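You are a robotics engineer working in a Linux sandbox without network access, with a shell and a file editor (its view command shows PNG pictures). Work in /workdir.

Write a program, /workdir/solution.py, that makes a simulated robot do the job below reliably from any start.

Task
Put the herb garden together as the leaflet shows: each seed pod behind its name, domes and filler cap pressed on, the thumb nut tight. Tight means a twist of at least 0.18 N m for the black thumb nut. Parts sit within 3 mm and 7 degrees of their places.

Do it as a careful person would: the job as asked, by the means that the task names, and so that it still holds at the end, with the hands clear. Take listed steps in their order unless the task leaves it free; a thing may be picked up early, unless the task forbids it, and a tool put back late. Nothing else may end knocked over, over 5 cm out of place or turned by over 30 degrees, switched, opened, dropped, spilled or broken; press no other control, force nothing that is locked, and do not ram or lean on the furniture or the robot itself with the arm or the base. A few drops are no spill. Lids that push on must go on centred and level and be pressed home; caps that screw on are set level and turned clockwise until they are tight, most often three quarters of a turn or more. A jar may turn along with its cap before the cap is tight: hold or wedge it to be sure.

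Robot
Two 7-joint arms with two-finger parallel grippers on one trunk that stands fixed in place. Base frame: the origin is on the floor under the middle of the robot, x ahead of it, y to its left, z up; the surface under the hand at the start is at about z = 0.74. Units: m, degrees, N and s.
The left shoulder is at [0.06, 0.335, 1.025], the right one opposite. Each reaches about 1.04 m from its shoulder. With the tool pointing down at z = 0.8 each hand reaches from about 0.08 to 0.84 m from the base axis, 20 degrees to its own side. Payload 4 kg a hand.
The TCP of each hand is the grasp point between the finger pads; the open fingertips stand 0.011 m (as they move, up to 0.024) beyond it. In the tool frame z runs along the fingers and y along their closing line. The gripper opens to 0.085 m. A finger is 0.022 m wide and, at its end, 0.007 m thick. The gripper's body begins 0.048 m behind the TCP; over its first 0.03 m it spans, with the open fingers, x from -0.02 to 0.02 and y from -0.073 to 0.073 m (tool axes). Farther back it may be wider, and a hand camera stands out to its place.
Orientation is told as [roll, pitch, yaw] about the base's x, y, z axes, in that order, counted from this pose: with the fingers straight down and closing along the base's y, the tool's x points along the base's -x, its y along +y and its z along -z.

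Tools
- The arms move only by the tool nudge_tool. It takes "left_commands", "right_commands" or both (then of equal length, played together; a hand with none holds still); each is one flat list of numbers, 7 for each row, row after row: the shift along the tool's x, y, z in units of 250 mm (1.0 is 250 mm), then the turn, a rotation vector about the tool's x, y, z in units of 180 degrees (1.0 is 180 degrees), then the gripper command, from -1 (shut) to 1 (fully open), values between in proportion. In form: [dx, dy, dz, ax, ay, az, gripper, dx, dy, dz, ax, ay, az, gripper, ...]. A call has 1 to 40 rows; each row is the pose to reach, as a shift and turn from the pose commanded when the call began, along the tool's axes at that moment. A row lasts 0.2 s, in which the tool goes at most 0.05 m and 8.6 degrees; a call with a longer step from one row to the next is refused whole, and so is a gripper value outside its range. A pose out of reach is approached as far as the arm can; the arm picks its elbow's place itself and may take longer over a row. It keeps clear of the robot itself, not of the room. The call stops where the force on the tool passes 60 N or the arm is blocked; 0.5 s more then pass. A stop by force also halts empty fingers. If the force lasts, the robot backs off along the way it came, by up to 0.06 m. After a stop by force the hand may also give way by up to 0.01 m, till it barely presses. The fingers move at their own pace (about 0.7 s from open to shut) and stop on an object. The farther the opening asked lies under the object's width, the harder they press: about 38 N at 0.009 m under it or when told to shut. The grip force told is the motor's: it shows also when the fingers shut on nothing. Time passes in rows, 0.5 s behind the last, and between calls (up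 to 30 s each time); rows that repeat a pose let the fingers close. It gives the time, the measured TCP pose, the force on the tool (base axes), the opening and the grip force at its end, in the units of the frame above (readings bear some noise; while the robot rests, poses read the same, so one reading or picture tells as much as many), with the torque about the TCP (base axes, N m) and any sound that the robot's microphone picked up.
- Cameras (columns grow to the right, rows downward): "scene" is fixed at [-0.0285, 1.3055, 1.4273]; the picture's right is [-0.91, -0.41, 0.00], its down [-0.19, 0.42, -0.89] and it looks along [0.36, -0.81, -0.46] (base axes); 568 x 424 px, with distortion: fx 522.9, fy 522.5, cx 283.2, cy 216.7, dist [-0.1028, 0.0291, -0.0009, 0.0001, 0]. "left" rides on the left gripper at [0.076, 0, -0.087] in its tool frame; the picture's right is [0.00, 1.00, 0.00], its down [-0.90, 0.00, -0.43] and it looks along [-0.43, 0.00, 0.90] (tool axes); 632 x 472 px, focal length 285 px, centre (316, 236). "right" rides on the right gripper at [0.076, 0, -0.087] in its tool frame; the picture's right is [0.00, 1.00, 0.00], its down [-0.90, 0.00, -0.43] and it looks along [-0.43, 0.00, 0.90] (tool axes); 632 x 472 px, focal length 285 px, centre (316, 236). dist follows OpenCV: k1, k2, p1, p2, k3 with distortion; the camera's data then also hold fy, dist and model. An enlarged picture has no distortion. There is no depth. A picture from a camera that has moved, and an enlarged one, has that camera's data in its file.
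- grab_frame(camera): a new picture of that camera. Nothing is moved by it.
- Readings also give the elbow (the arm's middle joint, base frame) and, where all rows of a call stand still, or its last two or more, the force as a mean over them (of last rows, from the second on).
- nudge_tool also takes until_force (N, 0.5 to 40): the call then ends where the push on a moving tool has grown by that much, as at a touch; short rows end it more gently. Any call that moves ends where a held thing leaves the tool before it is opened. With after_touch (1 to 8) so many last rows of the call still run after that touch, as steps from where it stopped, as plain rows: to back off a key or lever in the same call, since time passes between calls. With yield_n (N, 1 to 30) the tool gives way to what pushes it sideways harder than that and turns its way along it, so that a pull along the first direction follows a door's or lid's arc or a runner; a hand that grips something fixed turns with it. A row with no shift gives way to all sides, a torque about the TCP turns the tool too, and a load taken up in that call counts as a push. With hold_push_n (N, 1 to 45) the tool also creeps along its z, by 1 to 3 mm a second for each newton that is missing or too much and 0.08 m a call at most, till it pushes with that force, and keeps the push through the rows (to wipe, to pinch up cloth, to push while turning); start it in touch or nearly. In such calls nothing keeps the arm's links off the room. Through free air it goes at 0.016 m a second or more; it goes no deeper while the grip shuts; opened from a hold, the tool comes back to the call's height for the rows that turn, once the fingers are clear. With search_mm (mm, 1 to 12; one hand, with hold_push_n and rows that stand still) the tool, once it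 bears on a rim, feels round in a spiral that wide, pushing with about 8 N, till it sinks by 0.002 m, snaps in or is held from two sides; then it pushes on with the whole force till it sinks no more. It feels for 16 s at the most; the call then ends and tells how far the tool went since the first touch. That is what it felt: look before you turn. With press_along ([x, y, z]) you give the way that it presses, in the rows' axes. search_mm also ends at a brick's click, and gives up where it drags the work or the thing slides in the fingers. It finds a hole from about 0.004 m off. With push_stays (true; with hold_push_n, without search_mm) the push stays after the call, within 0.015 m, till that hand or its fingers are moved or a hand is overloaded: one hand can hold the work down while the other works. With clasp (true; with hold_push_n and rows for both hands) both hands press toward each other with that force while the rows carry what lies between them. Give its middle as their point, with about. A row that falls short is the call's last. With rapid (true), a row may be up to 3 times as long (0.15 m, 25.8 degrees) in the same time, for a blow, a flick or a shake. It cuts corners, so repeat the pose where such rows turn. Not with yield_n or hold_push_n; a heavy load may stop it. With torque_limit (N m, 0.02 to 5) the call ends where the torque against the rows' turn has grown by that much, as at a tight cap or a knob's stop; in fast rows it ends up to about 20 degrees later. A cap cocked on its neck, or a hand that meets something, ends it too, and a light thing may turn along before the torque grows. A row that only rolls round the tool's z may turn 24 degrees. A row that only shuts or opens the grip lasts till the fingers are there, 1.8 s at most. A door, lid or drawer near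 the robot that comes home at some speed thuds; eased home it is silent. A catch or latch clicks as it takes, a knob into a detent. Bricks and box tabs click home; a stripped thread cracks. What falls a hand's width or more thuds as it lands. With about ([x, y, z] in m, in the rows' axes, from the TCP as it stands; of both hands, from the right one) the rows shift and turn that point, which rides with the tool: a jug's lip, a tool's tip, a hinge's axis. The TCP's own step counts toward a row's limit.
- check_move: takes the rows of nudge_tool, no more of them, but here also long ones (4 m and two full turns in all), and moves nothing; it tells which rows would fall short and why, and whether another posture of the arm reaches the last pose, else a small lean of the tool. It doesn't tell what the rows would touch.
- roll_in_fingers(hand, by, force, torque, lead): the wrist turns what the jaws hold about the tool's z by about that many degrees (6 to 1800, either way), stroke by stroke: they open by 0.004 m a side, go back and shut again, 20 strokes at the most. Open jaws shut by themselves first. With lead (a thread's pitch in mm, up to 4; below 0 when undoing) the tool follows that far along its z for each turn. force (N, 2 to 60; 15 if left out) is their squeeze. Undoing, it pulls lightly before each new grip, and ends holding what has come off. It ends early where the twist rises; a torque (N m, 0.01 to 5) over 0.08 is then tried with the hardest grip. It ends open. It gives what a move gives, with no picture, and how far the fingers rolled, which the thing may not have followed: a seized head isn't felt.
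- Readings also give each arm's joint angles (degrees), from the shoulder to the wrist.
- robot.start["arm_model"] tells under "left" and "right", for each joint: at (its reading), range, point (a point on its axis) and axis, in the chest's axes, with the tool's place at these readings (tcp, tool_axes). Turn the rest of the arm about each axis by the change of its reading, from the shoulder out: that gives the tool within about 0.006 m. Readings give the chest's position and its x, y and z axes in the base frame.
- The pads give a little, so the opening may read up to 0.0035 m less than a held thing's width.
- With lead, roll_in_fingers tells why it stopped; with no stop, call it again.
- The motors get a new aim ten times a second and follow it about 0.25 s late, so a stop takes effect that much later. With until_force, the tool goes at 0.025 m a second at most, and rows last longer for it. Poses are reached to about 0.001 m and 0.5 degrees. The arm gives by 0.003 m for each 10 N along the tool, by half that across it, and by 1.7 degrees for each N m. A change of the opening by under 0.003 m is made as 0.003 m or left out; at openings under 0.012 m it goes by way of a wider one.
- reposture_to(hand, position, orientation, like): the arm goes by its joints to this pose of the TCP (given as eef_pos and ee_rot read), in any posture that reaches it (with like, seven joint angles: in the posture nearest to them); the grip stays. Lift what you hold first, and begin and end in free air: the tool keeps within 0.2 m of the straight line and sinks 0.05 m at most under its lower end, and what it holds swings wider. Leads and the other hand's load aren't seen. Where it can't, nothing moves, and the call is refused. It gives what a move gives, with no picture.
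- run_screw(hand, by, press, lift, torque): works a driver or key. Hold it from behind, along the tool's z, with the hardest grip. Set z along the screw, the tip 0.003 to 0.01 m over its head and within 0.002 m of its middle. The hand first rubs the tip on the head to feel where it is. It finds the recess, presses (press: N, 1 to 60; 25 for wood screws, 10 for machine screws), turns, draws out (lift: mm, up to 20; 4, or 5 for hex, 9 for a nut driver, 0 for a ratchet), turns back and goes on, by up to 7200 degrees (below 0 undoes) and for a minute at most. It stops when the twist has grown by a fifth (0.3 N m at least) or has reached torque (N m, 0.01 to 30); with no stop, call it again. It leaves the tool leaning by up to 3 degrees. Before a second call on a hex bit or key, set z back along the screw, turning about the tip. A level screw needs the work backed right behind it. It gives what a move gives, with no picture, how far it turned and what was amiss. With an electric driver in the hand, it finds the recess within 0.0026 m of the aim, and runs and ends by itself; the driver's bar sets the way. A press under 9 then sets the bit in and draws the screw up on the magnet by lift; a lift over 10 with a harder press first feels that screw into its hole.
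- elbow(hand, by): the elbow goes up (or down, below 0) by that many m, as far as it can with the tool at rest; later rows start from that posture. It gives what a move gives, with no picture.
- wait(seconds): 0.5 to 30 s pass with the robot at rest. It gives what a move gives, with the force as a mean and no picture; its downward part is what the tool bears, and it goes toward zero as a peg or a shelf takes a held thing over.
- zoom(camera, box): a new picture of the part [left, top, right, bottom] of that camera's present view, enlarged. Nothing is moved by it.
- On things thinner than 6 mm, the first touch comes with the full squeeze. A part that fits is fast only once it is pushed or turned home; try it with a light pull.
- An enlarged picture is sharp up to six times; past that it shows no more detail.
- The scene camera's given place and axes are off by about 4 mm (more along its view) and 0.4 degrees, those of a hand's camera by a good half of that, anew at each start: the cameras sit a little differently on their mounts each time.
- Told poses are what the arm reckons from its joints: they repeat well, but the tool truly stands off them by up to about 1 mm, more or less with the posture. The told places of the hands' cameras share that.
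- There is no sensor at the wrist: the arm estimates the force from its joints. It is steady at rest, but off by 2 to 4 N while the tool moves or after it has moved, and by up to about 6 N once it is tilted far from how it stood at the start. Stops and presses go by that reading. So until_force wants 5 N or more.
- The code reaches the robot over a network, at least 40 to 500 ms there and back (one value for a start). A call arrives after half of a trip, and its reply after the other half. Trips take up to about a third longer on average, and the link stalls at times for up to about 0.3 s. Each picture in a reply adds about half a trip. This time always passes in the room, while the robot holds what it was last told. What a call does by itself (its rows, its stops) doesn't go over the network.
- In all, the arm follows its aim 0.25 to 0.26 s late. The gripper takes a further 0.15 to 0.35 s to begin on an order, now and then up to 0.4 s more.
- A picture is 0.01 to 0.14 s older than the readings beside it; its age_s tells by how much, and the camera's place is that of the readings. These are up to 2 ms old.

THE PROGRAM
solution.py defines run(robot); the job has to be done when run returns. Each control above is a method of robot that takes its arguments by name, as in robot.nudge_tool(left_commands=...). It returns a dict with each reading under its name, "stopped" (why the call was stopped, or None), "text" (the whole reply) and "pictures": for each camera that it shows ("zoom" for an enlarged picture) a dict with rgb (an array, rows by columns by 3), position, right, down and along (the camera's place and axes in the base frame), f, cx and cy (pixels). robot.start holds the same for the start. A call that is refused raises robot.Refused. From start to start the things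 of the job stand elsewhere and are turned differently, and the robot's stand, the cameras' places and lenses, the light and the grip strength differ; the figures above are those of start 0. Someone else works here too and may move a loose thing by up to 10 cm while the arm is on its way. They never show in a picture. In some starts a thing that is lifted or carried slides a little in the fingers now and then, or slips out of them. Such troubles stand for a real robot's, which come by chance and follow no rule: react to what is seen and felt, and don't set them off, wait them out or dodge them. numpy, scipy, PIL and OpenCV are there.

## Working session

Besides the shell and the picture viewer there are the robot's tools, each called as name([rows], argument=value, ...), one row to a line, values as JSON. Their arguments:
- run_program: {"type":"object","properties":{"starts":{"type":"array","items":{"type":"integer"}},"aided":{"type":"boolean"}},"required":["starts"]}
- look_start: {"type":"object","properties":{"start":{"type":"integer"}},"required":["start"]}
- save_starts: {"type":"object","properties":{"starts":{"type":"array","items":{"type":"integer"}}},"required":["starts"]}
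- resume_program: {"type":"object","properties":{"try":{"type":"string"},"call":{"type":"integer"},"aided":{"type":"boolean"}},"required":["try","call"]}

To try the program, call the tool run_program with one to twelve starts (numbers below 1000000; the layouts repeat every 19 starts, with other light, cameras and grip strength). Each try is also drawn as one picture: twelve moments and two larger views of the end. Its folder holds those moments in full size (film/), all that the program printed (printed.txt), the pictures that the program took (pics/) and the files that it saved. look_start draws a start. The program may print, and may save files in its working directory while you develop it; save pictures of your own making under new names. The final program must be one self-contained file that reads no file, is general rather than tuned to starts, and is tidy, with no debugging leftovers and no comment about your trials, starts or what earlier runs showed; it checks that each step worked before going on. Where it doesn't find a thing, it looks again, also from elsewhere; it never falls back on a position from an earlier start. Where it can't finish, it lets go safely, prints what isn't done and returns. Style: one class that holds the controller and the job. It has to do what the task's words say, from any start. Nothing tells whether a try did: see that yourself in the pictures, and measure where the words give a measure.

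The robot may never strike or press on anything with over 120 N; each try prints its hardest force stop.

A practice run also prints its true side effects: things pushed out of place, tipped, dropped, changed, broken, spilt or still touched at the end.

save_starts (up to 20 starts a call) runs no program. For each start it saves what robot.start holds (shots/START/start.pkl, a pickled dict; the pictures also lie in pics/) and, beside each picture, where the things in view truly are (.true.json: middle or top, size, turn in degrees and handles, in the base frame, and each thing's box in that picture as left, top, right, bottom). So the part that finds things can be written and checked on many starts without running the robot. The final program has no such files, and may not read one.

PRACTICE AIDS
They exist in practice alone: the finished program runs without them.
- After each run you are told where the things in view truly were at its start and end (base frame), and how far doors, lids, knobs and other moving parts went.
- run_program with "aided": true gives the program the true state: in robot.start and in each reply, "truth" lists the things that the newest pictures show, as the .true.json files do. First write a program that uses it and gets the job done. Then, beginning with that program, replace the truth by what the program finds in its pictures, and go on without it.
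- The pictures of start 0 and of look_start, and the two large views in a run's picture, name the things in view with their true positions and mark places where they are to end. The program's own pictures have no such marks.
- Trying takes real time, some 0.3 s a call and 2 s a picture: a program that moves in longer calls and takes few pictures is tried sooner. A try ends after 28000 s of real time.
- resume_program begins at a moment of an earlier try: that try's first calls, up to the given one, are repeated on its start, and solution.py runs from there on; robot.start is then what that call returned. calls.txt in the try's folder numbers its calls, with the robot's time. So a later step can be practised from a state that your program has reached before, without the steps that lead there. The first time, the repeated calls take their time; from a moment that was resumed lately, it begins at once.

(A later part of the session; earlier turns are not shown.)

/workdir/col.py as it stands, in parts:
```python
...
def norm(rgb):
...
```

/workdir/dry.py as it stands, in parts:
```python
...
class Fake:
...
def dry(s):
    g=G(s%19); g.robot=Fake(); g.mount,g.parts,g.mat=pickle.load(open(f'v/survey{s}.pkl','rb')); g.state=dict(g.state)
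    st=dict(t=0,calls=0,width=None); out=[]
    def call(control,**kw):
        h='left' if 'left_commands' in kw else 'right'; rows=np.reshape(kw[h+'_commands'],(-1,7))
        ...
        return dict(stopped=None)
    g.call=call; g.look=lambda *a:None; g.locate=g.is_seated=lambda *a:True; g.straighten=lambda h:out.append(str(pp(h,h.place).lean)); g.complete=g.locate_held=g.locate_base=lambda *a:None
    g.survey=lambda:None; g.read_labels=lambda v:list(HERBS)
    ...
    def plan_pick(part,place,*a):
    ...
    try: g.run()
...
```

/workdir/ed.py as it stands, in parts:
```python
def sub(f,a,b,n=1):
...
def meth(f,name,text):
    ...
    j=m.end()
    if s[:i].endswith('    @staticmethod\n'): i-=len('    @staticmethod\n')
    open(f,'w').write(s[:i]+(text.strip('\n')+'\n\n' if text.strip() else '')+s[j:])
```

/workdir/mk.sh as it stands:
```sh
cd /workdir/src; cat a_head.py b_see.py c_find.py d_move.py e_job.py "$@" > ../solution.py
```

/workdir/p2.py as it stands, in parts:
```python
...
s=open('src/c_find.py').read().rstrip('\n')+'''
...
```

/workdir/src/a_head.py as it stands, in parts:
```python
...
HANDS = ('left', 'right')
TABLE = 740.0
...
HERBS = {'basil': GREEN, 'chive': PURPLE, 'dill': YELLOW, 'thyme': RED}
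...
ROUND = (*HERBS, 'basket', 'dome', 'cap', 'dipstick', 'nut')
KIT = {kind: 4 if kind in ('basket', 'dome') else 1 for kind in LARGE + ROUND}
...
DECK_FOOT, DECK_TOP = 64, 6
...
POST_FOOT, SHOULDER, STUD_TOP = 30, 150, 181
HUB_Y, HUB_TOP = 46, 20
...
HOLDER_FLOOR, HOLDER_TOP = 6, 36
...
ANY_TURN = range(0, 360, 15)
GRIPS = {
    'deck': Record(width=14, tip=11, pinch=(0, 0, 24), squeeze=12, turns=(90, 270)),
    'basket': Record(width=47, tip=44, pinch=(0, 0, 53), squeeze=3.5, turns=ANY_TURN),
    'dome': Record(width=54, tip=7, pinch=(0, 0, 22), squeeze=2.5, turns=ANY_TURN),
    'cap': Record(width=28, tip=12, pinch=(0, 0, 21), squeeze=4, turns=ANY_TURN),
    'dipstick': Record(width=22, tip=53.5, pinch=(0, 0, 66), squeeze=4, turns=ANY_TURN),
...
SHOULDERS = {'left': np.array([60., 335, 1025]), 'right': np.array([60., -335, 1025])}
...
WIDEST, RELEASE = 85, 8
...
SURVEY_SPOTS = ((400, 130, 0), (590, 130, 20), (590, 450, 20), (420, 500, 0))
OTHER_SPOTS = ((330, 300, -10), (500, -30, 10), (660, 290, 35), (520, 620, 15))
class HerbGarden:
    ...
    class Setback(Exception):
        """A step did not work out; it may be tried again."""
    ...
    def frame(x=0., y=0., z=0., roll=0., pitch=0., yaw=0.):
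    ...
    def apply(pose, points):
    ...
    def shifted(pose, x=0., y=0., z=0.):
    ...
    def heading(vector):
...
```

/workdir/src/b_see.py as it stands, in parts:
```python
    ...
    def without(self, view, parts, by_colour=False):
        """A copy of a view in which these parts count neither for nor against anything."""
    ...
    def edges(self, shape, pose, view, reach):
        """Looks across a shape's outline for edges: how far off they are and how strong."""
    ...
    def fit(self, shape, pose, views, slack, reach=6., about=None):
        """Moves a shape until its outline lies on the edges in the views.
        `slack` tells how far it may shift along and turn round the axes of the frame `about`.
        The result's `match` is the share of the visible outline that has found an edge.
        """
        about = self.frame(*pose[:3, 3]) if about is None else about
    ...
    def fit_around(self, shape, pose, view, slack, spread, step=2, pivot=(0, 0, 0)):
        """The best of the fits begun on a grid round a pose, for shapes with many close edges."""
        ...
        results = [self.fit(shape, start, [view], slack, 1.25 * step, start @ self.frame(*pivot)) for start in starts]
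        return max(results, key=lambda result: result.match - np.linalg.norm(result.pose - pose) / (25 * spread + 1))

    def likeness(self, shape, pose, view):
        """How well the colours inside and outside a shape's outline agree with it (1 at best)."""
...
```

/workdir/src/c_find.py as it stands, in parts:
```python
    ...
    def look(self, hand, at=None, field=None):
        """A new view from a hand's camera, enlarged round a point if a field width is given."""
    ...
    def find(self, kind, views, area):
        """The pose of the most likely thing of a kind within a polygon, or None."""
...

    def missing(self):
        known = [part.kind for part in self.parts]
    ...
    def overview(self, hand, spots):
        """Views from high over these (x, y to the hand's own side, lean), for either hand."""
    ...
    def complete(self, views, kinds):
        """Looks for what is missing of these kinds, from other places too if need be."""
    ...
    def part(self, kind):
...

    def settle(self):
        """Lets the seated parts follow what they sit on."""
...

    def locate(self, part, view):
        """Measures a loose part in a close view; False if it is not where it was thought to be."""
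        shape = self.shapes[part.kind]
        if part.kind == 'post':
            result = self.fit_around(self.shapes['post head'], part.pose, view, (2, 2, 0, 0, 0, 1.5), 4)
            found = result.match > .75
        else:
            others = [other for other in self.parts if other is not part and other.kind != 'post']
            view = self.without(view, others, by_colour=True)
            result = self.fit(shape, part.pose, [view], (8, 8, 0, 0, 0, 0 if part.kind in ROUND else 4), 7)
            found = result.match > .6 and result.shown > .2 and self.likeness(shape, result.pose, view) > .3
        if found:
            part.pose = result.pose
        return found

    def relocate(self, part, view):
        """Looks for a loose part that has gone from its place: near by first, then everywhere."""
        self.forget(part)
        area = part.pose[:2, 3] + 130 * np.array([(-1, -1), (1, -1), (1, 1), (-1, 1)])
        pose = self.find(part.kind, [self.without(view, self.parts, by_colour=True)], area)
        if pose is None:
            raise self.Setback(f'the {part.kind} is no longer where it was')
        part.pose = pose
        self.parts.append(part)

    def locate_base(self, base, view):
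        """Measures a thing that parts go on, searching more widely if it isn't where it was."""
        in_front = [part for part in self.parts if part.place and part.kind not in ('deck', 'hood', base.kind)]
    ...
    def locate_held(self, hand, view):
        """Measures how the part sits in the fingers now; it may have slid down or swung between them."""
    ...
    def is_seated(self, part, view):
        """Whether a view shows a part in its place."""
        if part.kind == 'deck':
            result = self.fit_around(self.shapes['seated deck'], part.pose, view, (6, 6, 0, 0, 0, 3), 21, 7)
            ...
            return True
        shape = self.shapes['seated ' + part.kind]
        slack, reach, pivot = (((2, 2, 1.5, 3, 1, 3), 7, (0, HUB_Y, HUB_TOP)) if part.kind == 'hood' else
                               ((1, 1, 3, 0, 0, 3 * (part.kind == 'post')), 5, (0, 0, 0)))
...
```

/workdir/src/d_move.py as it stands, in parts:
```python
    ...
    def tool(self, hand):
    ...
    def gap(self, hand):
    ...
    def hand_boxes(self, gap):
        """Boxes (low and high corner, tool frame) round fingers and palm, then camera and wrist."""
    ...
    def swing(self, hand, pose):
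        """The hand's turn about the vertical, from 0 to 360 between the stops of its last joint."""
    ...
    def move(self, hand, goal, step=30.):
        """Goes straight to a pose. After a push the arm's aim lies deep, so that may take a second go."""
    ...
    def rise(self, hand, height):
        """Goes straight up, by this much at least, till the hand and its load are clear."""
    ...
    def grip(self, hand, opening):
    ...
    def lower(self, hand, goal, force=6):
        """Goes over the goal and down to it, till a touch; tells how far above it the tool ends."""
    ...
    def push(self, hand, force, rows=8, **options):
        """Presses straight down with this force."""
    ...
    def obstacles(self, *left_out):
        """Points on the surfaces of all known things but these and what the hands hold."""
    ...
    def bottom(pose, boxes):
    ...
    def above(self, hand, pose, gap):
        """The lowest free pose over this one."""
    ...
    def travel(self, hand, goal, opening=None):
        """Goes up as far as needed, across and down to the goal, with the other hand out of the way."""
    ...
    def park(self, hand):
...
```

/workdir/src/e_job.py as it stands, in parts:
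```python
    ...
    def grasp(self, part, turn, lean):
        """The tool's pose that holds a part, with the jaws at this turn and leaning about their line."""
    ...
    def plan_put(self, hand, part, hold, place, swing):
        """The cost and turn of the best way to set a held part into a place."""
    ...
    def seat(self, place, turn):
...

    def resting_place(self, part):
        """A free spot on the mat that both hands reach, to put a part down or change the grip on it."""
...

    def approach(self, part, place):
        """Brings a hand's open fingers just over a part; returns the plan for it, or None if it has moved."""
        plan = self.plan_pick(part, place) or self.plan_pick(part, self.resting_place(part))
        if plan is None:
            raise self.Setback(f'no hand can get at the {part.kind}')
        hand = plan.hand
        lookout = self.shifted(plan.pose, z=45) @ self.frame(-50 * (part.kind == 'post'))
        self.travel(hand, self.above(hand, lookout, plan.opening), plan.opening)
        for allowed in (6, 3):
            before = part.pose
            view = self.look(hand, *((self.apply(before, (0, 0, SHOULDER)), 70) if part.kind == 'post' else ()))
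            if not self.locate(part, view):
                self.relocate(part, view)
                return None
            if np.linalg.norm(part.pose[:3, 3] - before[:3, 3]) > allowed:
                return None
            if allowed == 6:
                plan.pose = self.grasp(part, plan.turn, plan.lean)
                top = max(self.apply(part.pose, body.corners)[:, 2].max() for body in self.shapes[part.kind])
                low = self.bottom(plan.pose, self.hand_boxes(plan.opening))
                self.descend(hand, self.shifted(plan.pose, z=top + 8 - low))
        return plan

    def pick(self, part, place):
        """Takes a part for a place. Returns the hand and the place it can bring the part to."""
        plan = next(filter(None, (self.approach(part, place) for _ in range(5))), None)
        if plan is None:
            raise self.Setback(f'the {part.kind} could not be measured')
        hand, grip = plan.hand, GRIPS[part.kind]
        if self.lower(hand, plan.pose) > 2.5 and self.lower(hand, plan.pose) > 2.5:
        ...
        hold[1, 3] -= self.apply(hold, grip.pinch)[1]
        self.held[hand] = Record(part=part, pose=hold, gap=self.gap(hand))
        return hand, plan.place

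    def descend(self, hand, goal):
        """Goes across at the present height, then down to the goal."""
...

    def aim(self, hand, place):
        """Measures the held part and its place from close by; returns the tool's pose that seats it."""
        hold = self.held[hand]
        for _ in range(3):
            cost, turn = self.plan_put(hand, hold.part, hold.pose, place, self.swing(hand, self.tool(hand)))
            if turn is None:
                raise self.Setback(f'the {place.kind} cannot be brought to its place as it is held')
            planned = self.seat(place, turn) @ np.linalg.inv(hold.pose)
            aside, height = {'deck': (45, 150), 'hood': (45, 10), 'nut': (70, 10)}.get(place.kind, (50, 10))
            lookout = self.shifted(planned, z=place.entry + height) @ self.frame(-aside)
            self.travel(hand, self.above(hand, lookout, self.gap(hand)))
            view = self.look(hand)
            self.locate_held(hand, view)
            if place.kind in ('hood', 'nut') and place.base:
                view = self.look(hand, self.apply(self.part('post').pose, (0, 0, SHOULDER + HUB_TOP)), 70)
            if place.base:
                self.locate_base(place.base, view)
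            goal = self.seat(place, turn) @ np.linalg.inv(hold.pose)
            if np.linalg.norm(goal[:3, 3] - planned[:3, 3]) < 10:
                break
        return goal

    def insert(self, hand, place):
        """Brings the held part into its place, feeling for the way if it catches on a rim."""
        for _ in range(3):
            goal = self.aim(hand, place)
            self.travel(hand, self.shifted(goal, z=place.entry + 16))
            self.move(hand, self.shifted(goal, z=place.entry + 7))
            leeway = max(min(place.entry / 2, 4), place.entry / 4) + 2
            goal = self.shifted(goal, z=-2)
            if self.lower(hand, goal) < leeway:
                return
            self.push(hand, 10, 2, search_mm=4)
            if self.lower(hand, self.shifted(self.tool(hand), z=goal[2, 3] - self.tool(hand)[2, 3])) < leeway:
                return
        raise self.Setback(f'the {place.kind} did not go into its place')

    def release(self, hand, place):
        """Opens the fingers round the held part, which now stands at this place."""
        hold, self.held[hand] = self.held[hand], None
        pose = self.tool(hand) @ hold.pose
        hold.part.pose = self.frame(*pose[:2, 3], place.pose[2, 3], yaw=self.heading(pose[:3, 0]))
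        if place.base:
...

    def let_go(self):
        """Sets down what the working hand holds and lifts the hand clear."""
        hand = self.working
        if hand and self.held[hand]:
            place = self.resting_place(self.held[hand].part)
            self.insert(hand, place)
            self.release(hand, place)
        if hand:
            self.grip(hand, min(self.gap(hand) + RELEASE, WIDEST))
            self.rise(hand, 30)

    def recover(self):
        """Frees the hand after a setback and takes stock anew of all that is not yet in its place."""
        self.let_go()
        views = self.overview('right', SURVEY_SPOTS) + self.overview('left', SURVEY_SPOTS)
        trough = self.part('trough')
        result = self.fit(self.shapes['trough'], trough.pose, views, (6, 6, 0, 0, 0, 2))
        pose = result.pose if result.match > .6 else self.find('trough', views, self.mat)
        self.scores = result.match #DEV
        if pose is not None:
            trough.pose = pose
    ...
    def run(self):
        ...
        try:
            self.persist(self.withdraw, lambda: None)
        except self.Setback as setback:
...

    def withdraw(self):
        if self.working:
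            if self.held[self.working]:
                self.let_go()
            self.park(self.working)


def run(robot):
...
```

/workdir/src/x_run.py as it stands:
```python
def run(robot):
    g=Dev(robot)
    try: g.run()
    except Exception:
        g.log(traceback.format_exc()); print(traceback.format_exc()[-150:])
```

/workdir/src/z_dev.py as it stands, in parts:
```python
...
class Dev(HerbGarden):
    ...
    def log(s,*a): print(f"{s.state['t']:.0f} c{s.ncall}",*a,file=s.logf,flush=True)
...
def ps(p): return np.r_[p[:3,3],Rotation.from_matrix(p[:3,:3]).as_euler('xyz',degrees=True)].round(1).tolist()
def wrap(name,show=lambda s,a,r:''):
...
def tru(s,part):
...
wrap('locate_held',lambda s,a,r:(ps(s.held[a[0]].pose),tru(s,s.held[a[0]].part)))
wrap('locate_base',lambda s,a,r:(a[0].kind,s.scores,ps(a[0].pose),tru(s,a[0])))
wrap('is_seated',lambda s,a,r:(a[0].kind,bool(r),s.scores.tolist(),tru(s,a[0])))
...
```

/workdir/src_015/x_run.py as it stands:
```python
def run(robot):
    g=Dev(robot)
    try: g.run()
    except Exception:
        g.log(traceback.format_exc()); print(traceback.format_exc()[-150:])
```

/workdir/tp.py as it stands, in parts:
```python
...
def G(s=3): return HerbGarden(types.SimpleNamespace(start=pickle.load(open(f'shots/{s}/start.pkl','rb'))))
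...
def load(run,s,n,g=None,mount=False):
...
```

View /workdir/v/m1.png

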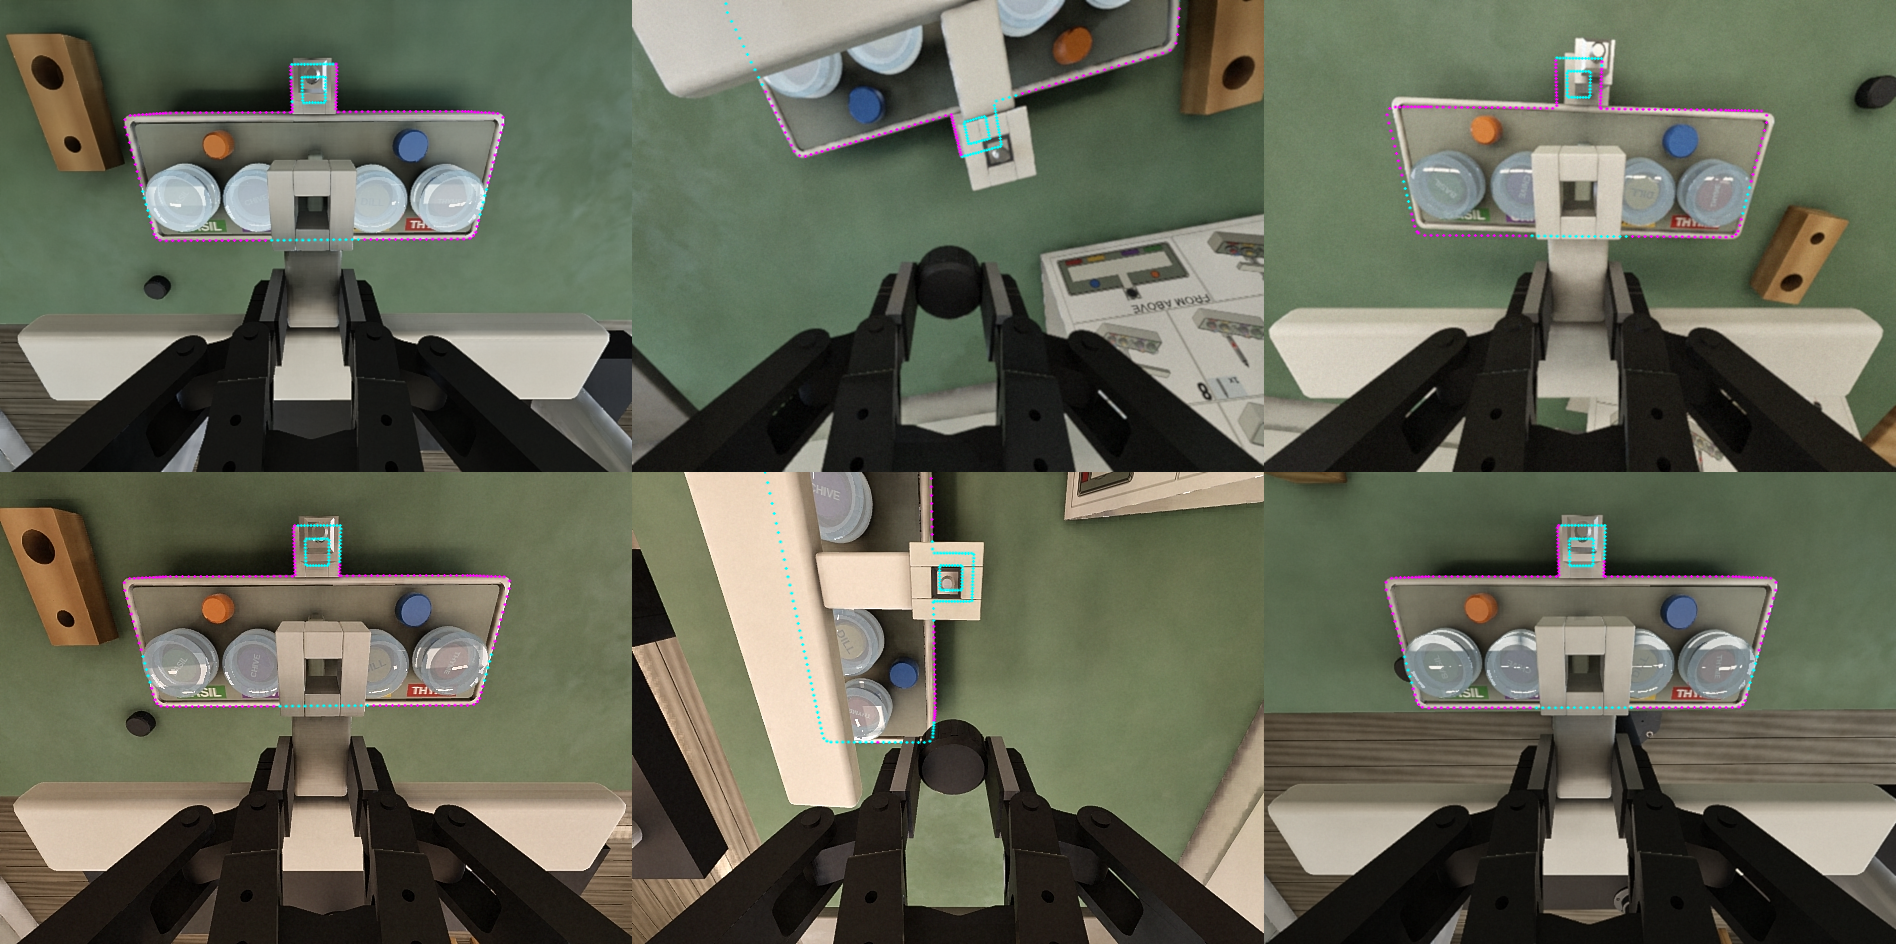

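```bash
cd /workdir && cp -r src src_017 && cat > e1.py <<'E'
from ed import *
sub('b',"key=lambda result: result.match - np.linalg.norm(result.pose - pose) / (25 * spread + 1))","key=lambda result: result.sharp - np.linalg.norm(result.pose - pose) / (25 * spread + 1))")
sub('b',"""        The result's `match` is the share of the visible outline that has found an edge.
""","""        The result's `match` is the share of the visible outline that has found an edge,
        and `sharp` the mean strength of these edges.
""")
meth('c','locate','''
    def locate(self, part, view):
        """Measures a loose part in a close view; False if it is not where it was thought to be."""
        shape = self.shapes[part.kind]
        view = self.without(view, [other for other in self.parts if other is not part and other.kind != 'post'], True)
        result = self.fit(shape, part.pose, [view], (8, 8, 0, 0, 0, 0 if part.kind in ROUND else 4), 7)
        found = result.match > .6 and result.shown > .2 and self.likeness(shape, result.pose, view) > .3
        if found:
            part.pose = result.pose
        return found

    def locate_top(self, hand, part):
        """Measures the head of the post or the hub of the hood in an enlarged view; False if it isn't there."""
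        shape, slack, step, pivot = {
            'post': ('post head', (2, 2, 0, 0, 0, 1.5), 2, (0, 0, SHOULDER + HUB_TOP / 2)),
            'hood': ('hub', (3, 3, 1, 2, 2, 2), 4, (0, HUB_Y, HUB_TOP))}[part.kind]
        view = self.without(self.look(hand, self.apply(part.pose, pivot), 70), self.load(hand))
        result = self.fit_around(self.shapes[shape], part.pose, view, slack, 8, step, pivot)
        self.scores = round(float(result.sharp), 2), int(result.count) #DEV
        if result.sharp < .52 or result.count < 30:
            return False
        part.pose = result.pose
        if part.place:
            part.place.pose = np.linalg.inv(part.place.base.pose) @ part.pose
            self.settle()
        return True
''')
meth('c','locate_base','''
    def locate_trough(self, view, by_deck):
        """Measures the trough, by its own outline or that of the deck in it; False if it has been moved away."""
        trough = self.part('trough')
        view = self.without(view, [part for part in self.parts if part.place and part.kind != 'deck'] + self.load(view.hand))
        shape, offset = self.shapes['seated deck' if by_deck else 'trough'], self.frame(z=DECK_FOOT * by_deck)
        for spread, step in ((0, 6), (21, 7)):
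            result = self.fit_around(shape, trough.pose @ offset, view, (6, 6, 0, 0, 0, 2), spread, step)
            if result.match > .8:
                break
        self.scores = round(float(result.match), 2), int(result.count), spread #DEV
        if result.match < .62 or result.count < 20:
            return False
        trough.pose = result.pose @ np.linalg.inv(offset)
        self.settle()
        return True

    def relocate_trough(self, views):
        """Finds the trough in views from above, wherever it stands now."""
        trough, shape = self.part('trough'), self.shapes['trough']
        result = self.fit(shape, trough.pose, views, (6, 6, 0, 0, 0, 2))
        self.scores = round(float(result.match), 2) #DEV
        if result.match < .7:
            loose = [part for part in self.parts if part is not trough and not part.place and part.kind != 'deck']
            pose = self.find('trough', [self.without(view, loose, True) for view in views], self.around(trough))
            if pose is not None:
                result = max(result, self.fit(shape, pose, views, (6, 6, 0, 0, 0, 2)), key=lambda result: result.match)
        trough.pose = result.pose
        self.settle()
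''')
sub('c',"""        area = part.pose[:2, 3] + 130 * np.array([(-1, -1), (1, -1), (1, 1), (-1, 1)])
        pose = self.find(part.kind, [self.without(view, self.parts, by_colour=True)], area)
""","""        pose = self.find(part.kind, [self.without(view, self.parts, by_colour=True)], self.around(part))
""")
sub('c',"""    def missing(self):""",'''    @staticmethod
    def around(part):
        """The area within which someone may have moved a part."""
        return part.pose[:2, 3] + 130 * np.array([(-1, -1), (1, -1), (1, 1), (-1, 1)])

    def missing(self):''')
sub('c',"""    def settle(self):""",'''    def load(self, hand):
        """What a hand holds, where it is now: a list of one part or none."""
        hold = self.held[hand]
        return [Record(kind=hold.part.kind, pose=self.tool(hand) @ hold.pose)] if hold else []

    def settle(self):''')
sub('c','"""Looks for a loose part that has gone from its place: near by first, then everywhere."""','"""Looks near by for a loose part that has gone from its place."""')
sub('c','''"""Whether a view shows a part in its place."""
        if part.kind == 'deck':''','''"""Whether a view shows a part in its place. Putting it in may have shifted the trough."""
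        if part.kind == 'deck':''')
sub('c',"""        shape = self.shapes['seated ' + part.kind]
""","""        self.locate_trough(view, by_deck=False)
        shape = self.shapes['seated ' + part.kind]
""")
meth('e','resting_place','''
    def resting_places(self, part):
        """Free spots on the mat, to put a part down or change the grip on it; those that both hands reach first."""
        if part.kind == 'post':
            return [Record(kind='post', base=None, pose=self.shifted(self.part('holder').pose, z=HOLDER_FLOOR),
                           entry=HOLDER_TOP - HOLDER_FLOOR, turns=GRIPS['post'].turns)]
        things = KDTree(self.obstacles(part)[:, :2])
        skin = np.vstack([body.skin for body in self.shapes[part.kind]])[::7]
        spots = np.array([spot for spot in product(range(280, 700, 20), range(-500, 501, 20))
                          if cv2.pointPolygonTest(self.mat, spot, True) > 50], float)
        far = np.max([np.linalg.norm(spots - shoulder[:2], axis=1) for shoulder in SHOULDERS.values()], axis=0)
        handy = -np.maximum(far - 660, 0) / 2 - abs(spots[:, 0] - 480) / 20
        options = []
        for yaw in (0,) if part.kind in ROUND else range(0, 360, 30):
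            stance = self.frame(z=TABLE, yaw=yaw)
            foot = spots[:, None] + self.apply(stance, skin)[:, :2]
            free = np.minimum(things.query(foot, distance_upper_bound=70)[0].min(axis=1), 70)
            worth = free + 50 * np.minimum(np.minimum(free, foot[..., 0].min(axis=1) - self.mat[:, 0].min()) - 15, 0) + handy
            for _ in range(3):
                best = worth.argmax()
                options.append((worth[best], self.shifted(stance, *spots[best])))
                worth[np.linalg.norm(spots - spots[best], axis=1) < 100] = -np.inf
        return [Record(kind=part.kind, base=None, pose=pose, entry=20, turns=ANY_TURN if part.kind in ROUND else (0,))
                for _, pose in sorted(options, key=lambda option: -option[0])]
''')
meth('e','approach','''
    def approach(self, part, place):
        """Brings a hand's open fingers just over a part; returns the plan for it, or None if it has moved."""
        plan = self.plan_pick(part, place) or next(
            filter(None, (self.plan_pick(part, spot) for spot in self.resting_places(part)[:12])), None)
        if plan is None:
            raise self.Setback(f'no hand can get at the {part.kind}')
        hand = plan.hand
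        lookout = self.shifted(plan.pose, z=45) @ self.frame(-50 * (part.kind == 'post'))
        self.travel(hand, self.above(hand, lookout, plan.opening), plan.opening)
        for allowed in (6, 3):
            before = part.pose
            if part.kind == 'post':
                if not self.locate_top(hand, part):
                    raise self.Setback('the post is no longer where it was')
            else:
                view = self.look(hand)
                if not self.locate(part, view):
                    self.relocate(part, view)
                    return None
            if np.linalg.norm(part.pose[:3, 3] - before[:3, 3]) > allowed:
                return None
            if allowed == 6:
                plan.pose = self.grasp(part, plan.turn, plan.lean)
                top = max(self.apply(part.pose, body.corners)[:, 2].max() for body in self.shapes[part.kind])
                low = self.bottom(plan.pose, self.hand_boxes(plan.opening))
                self.descend(hand, self.shifted(plan.pose, z=top + 8 - low))
        return plan
''')
meth('e','aim','''
    def aim(self, hand, place):
        """Measures the held part and its place from close by; returns the tool's pose that seats it."""
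        hold = self.held[hand]
        for _ in range(4):
            cost, turn = self.plan_put(hand, hold.part, hold.pose, place, self.swing(hand, self.tool(hand)))
            if turn is None:
                raise self.Setback(f'the {place.kind} cannot be brought to its place as it is held')
            planned = self.seat(place, turn) @ np.linalg.inv(hold.pose)
            aside, height = {'deck': (45, 150), 'hood': (45, 10), 'nut': (70, 10)}.get(place.kind, (50, 10))
            lookout = self.shifted(planned, z=place.entry + height) @ self.frame(-aside)
            self.travel(hand, self.above(hand, lookout, self.gap(hand)))
            view = self.look(hand)
            self.locate_held(hand, view)
            if place.base and not self.locate_trough(view, by_deck=place.on == 'deck'):
                self.relocate_trough(self.overview(HANDS[hand == 'left'], SURVEY_SPOTS[:2] + OTHER_SPOTS[1:2]))
                continue
            if place.base and place.on in ('post', 'hood') and not self.locate_top(hand, place.base):
                continue
            goal = self.seat(place, turn) @ np.linalg.inv(hold.pose)
            if np.linalg.norm(goal[:3, 3] - planned[:3, 3]) < 10:
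                return goal
        raise self.Setback(f'the place of the {place.kind} could not be measured')
''')
meth('e','insert','''
    def insert(self, hand, place):
        """Brings the held part into its place, feeling for the way if it catches on a rim.

        The hood would swing in the fingers under that push, so it is lifted and aimed anew instead.
        """
        for _ in range(4):
            goal = self.aim(hand, place)
            self.travel(hand, self.shifted(goal, z=place.entry + 16))
            self.move(hand, self.shifted(goal, z=place.entry + 7))
            leeway = max(min(place.entry / 2, 4), place.entry / 4) + 2
            goal = self.shifted(goal, z=-2)
            if self.lower(hand, goal) < leeway:
                return
            if place.kind != 'hood':
                self.push(hand, 10, 2, search_mm=4)
                if self.lower(hand, self.shifted(self.tool(hand), z=goal[2, 3] - self.tool(hand)[2, 3])) < leeway:
                    return
        raise self.Setback(f'the {place.kind} did not go into its place')
''')
meth('e','let_go','''
    def let_go(self):
        """Sets down what a hand holds and lifts the working hand clear."""
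        for hand, hold in self.held.items():
            if hold:
                place = next((spot for spot in self.resting_places(hold.part)
                              if self.plan_put(hand, hold.part, hold.pose, spot, 180)[1] is not None), hold.origin)
                self.insert(hand, place)
                self.release(hand, place)
        if self.working:
            self.grip(self.working, min(self.gap(self.working) + RELEASE, WIDEST))
            self.rise(self.working, 30)
''')
sub('e',"        self.held[hand] = Record(part=part, pose=hold, gap=self.gap(hand))\n","""        origin = Record(kind=part.kind, base=None, pose=part.pose, entry=HOLDER_TOP, turns=(0,))
        self.held[hand] = Record(part=part, pose=hold, gap=self.gap(hand), origin=origin)
""")
meth('e','recover','''
    def recover(self):
        """Frees the hands after a setback and takes stock anew of all that is not yet in its place."""
        self.let_go()
        views = self.overview('right', SURVEY_SPOTS) + self.overview('left', SURVEY_SPOTS)
        self.relocate_trough(views)
        self.parts = [part for part in self.parts if part.place or part.kind == 'trough']
        self.complete(views, KIT)
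''')
meth('e','withdraw','''
    def withdraw(self):
        if any(self.held.values()):
            self.let_go()
        if self.working:
            self.park(self.working)
''')
sub('z',"wrap('locate_base',lambda s,a,r:(a[0].kind,s.scores,ps(a[0].pose),tru(s,a[0])))","""wrap('locate_top',lambda s,a,r:(a[1].kind,r,s.scores,ps(a[1].pose),tru(s,a[1])))
wrap('locate_trough',lambda s,a,r:(r,s.scores,ps(s.part('trough').pose),tru(s,s.part('trough'))))
wrap('relocate_trough',lambda s,a,r:(s.scores,ps(s.part('trough').pose),tru(s,s.part('trough'))))""")
E
python e1.py && sed -i 's/g.locate=g.is_seated=lambda/g.locate=g.locate_top=g.locate_trough=g.is_seated=lambda/; s/g.complete=g.locate_held=g.locate_base=/g.complete=g.locate_held=/' dry.py && (timeout 500 python dry.py 0 21 & timeout 500 python dry.py 35 37; wait)
```

```text
Traceback (most recent call last):
  File "/workdir/dry.py", line 30, in <module>
    for s in sys.argv[1:]: dry(int(s))
                           ~~~^^^^^^^^
  File "/workdir/dry.py", line 27, in dry
    try: g.run()
         ~~~~~^^
  File "<string>", line 1360, in run
  File "<string>", line 1348, in persist
  File "<string>", line 1360, in <lambda>
  File "<string>", line 1270, in install
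  File "<string>", line 1251, in bring
  File "<string>", line 1100, in insert
  File "<string>", line 1084, in aim
TypeError: dry.<locals>.<lambda>() got an unexpected keyword argument 'by_deck'
Traceback (most recent call last):
  File "/workdir/dry.py", line 30, in <module>
    for s in sys.argv[1:]: dry(int(s))
                           ~~~^^^^^^^^
  File "/workdir/dry.py", line 27, in dry
    try: g.run()
         ~~~~~^^
  File "<string>", line 1360, in run
  File "<string>", line 1348, in persist
  File "<string>", line 1360, in <lambda>
  File "<string>", line 1270, in install
  File "<string>", line 1251, in bring
  File "<string>", line 1100, in insert
  File "<string>", line 1084, in aim
TypeError: dry.<locals>.<lambda>() got an unexpected keyword argument 'by_deck'
```

```bash
cd /workdir && sed -i 's/g.is_seated=lambda \*a:True/g.is_seated=lambda *a,**k:True/' dry.py && sed -i 's/if result.sharp < .52 or/if result.sharp < .45 or/' src/c_find.py && (timeout 500 python dry.py 0 21 &
cat > t28.py <<'E'
from tp import *
import sys,glob,re,collections
R=collections.defaultdict(list)
for f in sorted(glob.glob('runs/017_*/log.txt')):
    run,s=int(f[5:8]),int(f.split('start')[1].split('/')[0]); T=open(f).read().split('\n'); L=[l.split() for l in T]; g=G(s%19)
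    for i,l in enumerate(L):
        if l[2:3]==['view'] and l[5] in('aim','inspect') and L[i+1][2] in('locate_held','is_seated'):
            v=load(run,s,int(l[3]),g,True); g.parts=[Record(kind=q,pose=p,place=pl) for q,p,pl in v.d['parts']]; g.steps=[]
            g.held={h:None for h in HANDS}
            if v.d['hold']: k=v.d['hold'][0]; g.held[v.hand]=Record(part=Record(kind=k),pose=v.d['hold'][1])
            else: k=L[i+1][3][2:-2]
            if k in HERBS: k='pod'
            if l[5]=='inspect' and k=='deck': continue
            P=g.part('trough').pose; by=l[5]=='aim' and k not in('deck','post','hood','nut')
            r=g.locate_trough(v,by); D=np.linalg.inv(P)@g.part('trough').pose
            R[l[5],k].append((r,*g.scores,np.linalg.norm(D[:3,3]),abs(g.heading(D[:3,0]))))
for k,v in R.items():
    a=np.array(v,float); print(k,len(a),'fail',int((a[:,0]==0).sum()),'match',np.sort(a[:,1])[:3],'count',a[:,2].min(),'wide',(a[:,3]>0).sum(),'d',np.sort(a[:,4])[::-1][:4].round(1),'yaw',np.sort(a[:,5])[::-1][:3].round(1))
E
python t28.py; wait)
```

```text
('aim', 'deck') 12 fail 1 match [0.26 0.85 0.96] count 40.0 wide 1 d [1.2 1.1 1.  0.8] yaw [0.3 0.2 0.2]
('aim', 'basket') 37 fail 0 match [0.7  0.72 0.83] count 163.0 wide 2 d [1.9 1.8 1.6 1.4] yaw [0.7 0.4 0.2]
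('inspect', 'basket') 37 fail 0 match [0.76 0.82 0.83] count 35.0 wide 1 d [5.4 4.7 4.5 2.3] yaw [0.8 0.5 0.4]
('aim', 'pod') 36 fail 0 match [0.65 0.74 0.74] count 146.0 wide 4 d [2.8 2.3 2.3 1.9] yaw [0.5 0.2 0.2]
('inspect', 'pod') 36 fail 0 match [0.63 0.76 0.86] count 46.0 wide 2 d [6.1 5.2 4.7 4.6] yaw [0.4 0.4 0.3]
('aim', 'dome') 34 fail 0 match [0.73 0.74 0.82] count 140.0 wide 2 d [3.1 2.5 2.4 2.4] yaw [1.1 0.3 0.3]
('inspect', 'dome') 33 fail 0 match [0.7  0.85 0.86] count 49.0 wide 1 d [3.4 3.3 2.4 2.3] yaw [1.1 0.6 0.4]
('aim', 'cap') 6 fail 0 match [0.87 0.96 0.96] count 157.0 wide 0 d [3.6 1.5 1.2 1. ] yaw [0.4 0.3 0.2]
('inspect', 'cap') 7 fail 0 match [0.93 0.93 0.96] count 103.0 wide 0 d [1.4 1.4 1.3 1.1] yaw [0.2 0.1 0.1]
('aim', 'dipstick') 6 fail 0 match [0.85 0.88 0.9 ] count 138.0 wide 0 d [1.6 1.1 1.  0.9] yaw [0.4 0.3 0.2]
('inspect', 'dipstick') 6 fail 0 match [0.9  0.94 0.95] count 147.0 wide 0 d [2.2 1.8 1.3 0.9] yaw [0.4 0.4 0.3]
('aim', 'post') 6 fail 0 match [0.9  0.93 0.97] count 162.0 wide 0 d [2.1 2.  1.6 1.1] yaw [0.5 0.3 0.2]
('inspect', 'post') 6 fail 0 match [0.89 0.93 0.94] count 140.0 wide 0 d [5.7 2.5 1.  0.5] yaw [1.7 0.  0. ]
('aim', 'hood') 6 fail 0 match [0.92 0.95 1.  ] count 131.0 wide 0 d [5.6 2.5 0.9 0.7] yaw [1.7 0.1 0.1]
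('inspect', 'hood') 9 fail 0 match [0.84 0.9  0.91] count 83.0 wide 2 d [12.9  6.1  5.7  5.3] yaw [1.8 1.7 1.7]
('aim', 'nut') 5 fail 0 match [0.98 1.   1.  ] count 25.0 wide 0 d [2.5 1.5 0.9 0.9] yaw [0.1 0.1 0.1]
('inspect', 'nut') 5 fail 0 match [0.89 0.93 0.98] count 59.0 wide 0 d [1.7 1.5 0.7 0.5] yaw [0.2 0.1 0.1]
The herb garden is put together.
0 66s sim460 calls250 drag[-20. -20.] deck:r(2) bask:l(1) bask:r(1) bask:r(0) bask:r(0) basi:r(1) chiv:l(1) dill:r(1) thym:r(1) dome:r(9) dome:r(7) dome:r(6) dome:r(6) cap:l-8(11) dips:l-8(5) post:l(0) hood:l(0) nut:r(6) 0
The herb garden is put together.
21 71s sim463 calls248 drag[-180.   50.] deck:r-8(7) bask:r(0) bask:r(1) bask:r(0) bask:r8(4) basi:r(0) chiv:r(0) dill:r(1) thym:r(0) dome:r(7) dome:r(6) dome:r(6) dome:r(6) cap:r8(9) dips:r25(9) post:l(1) hood:l(0) nut:l(2) 0
```

```bash
cd /workdir && grep -n "locate_trough\|locate_base\|resting_place(" src/*.py | cut -c1-170; sed "s/by=l\[5\]=='aim' and k not in/by=k not in/; s/if l\[5\]=='inspect' and k=='deck': continue/if l[5]!='inspect' or k in('deck','post','hood','nut'): continue/" t28.py > t29.py && python t29.py
```

```text
src/c_find.py:172:    def locate_trough(self, view, by_deck):
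src/c_find.py:188:    def relocate_trough(self, views):
src/c_find.py:231:        self.locate_trough(view, by_deck=False)
src/e_job.py:166:            if place.base and not self.locate_trough(view, by_deck=place.on == 'deck'):
src/e_job.py:167:                self.relocate_trough(self.overview(HANDS[hand == 'left'], SURVEY_SPOTS[:2] + OTHER_SPOTS[1:2]))
src/e_job.py:420:        self.relocate_trough(views)
src/z_dev.py:52:wrap('locate_trough',lambda s,a,r:(r,s.scores,ps(s.part('trough').pose),tru(s,s.part('trough'))))
src/z_dev.py:53:wrap('relocate_trough',lambda s,a,r:(s.scores,ps(s.part('trough').pose),tru(s,s.part('trough'))))
('inspect', 'basket') 37 fail 0 match [0.77 0.8  0.81] count 106.0 wide 3 d [1.2 1.2 0.8 0.7] yaw [0.5 0.3 0.2]
('inspect', 'pod') 36 fail 0 match [0.75 0.76 0.77] count 95.0 wide 3 d [4.4 2.8 2.7 1.1] yaw [1.2 1.2 0.4]
('inspect', 'dome') 33 fail 0 match [0.83 0.88 0.9 ] count 123.0 wide 0 d [3.5 2.3 2.3 1.8] yaw [1.1 0.3 0.3]
('inspect', 'cap') 7 fail 0 match [0.87 0.87 0.9 ] count 100.0 wide 0 d [1.2 1.2 0.7 0.6] yaw [0.6 0.5 0.5]
('inspect', 'dipstick') 6 fail 0 match [0.86 0.86 0.88] count 72.0 wide 1 d [2.3 2.2 0.6 0.5] yaw [0.3 0.3 0.2]
```

```bash
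cd /workdir && python - <<'E'
from ed import *
sub('c',"self.locate_trough(view, by_deck=False)","self.locate_trough(view, by_deck=part.place.on == 'deck')")
sub('c',"result.match < .62 or result.count < 20","result.match < .58 or result.count < 20")
E
sh mk.sh z_dev.py x_run.py && python -c "import ast;ast.parse(open('solution.py').read())" && python -m pyflakes solution.py 2>/dev/null | head
```

```text
(no output)
```

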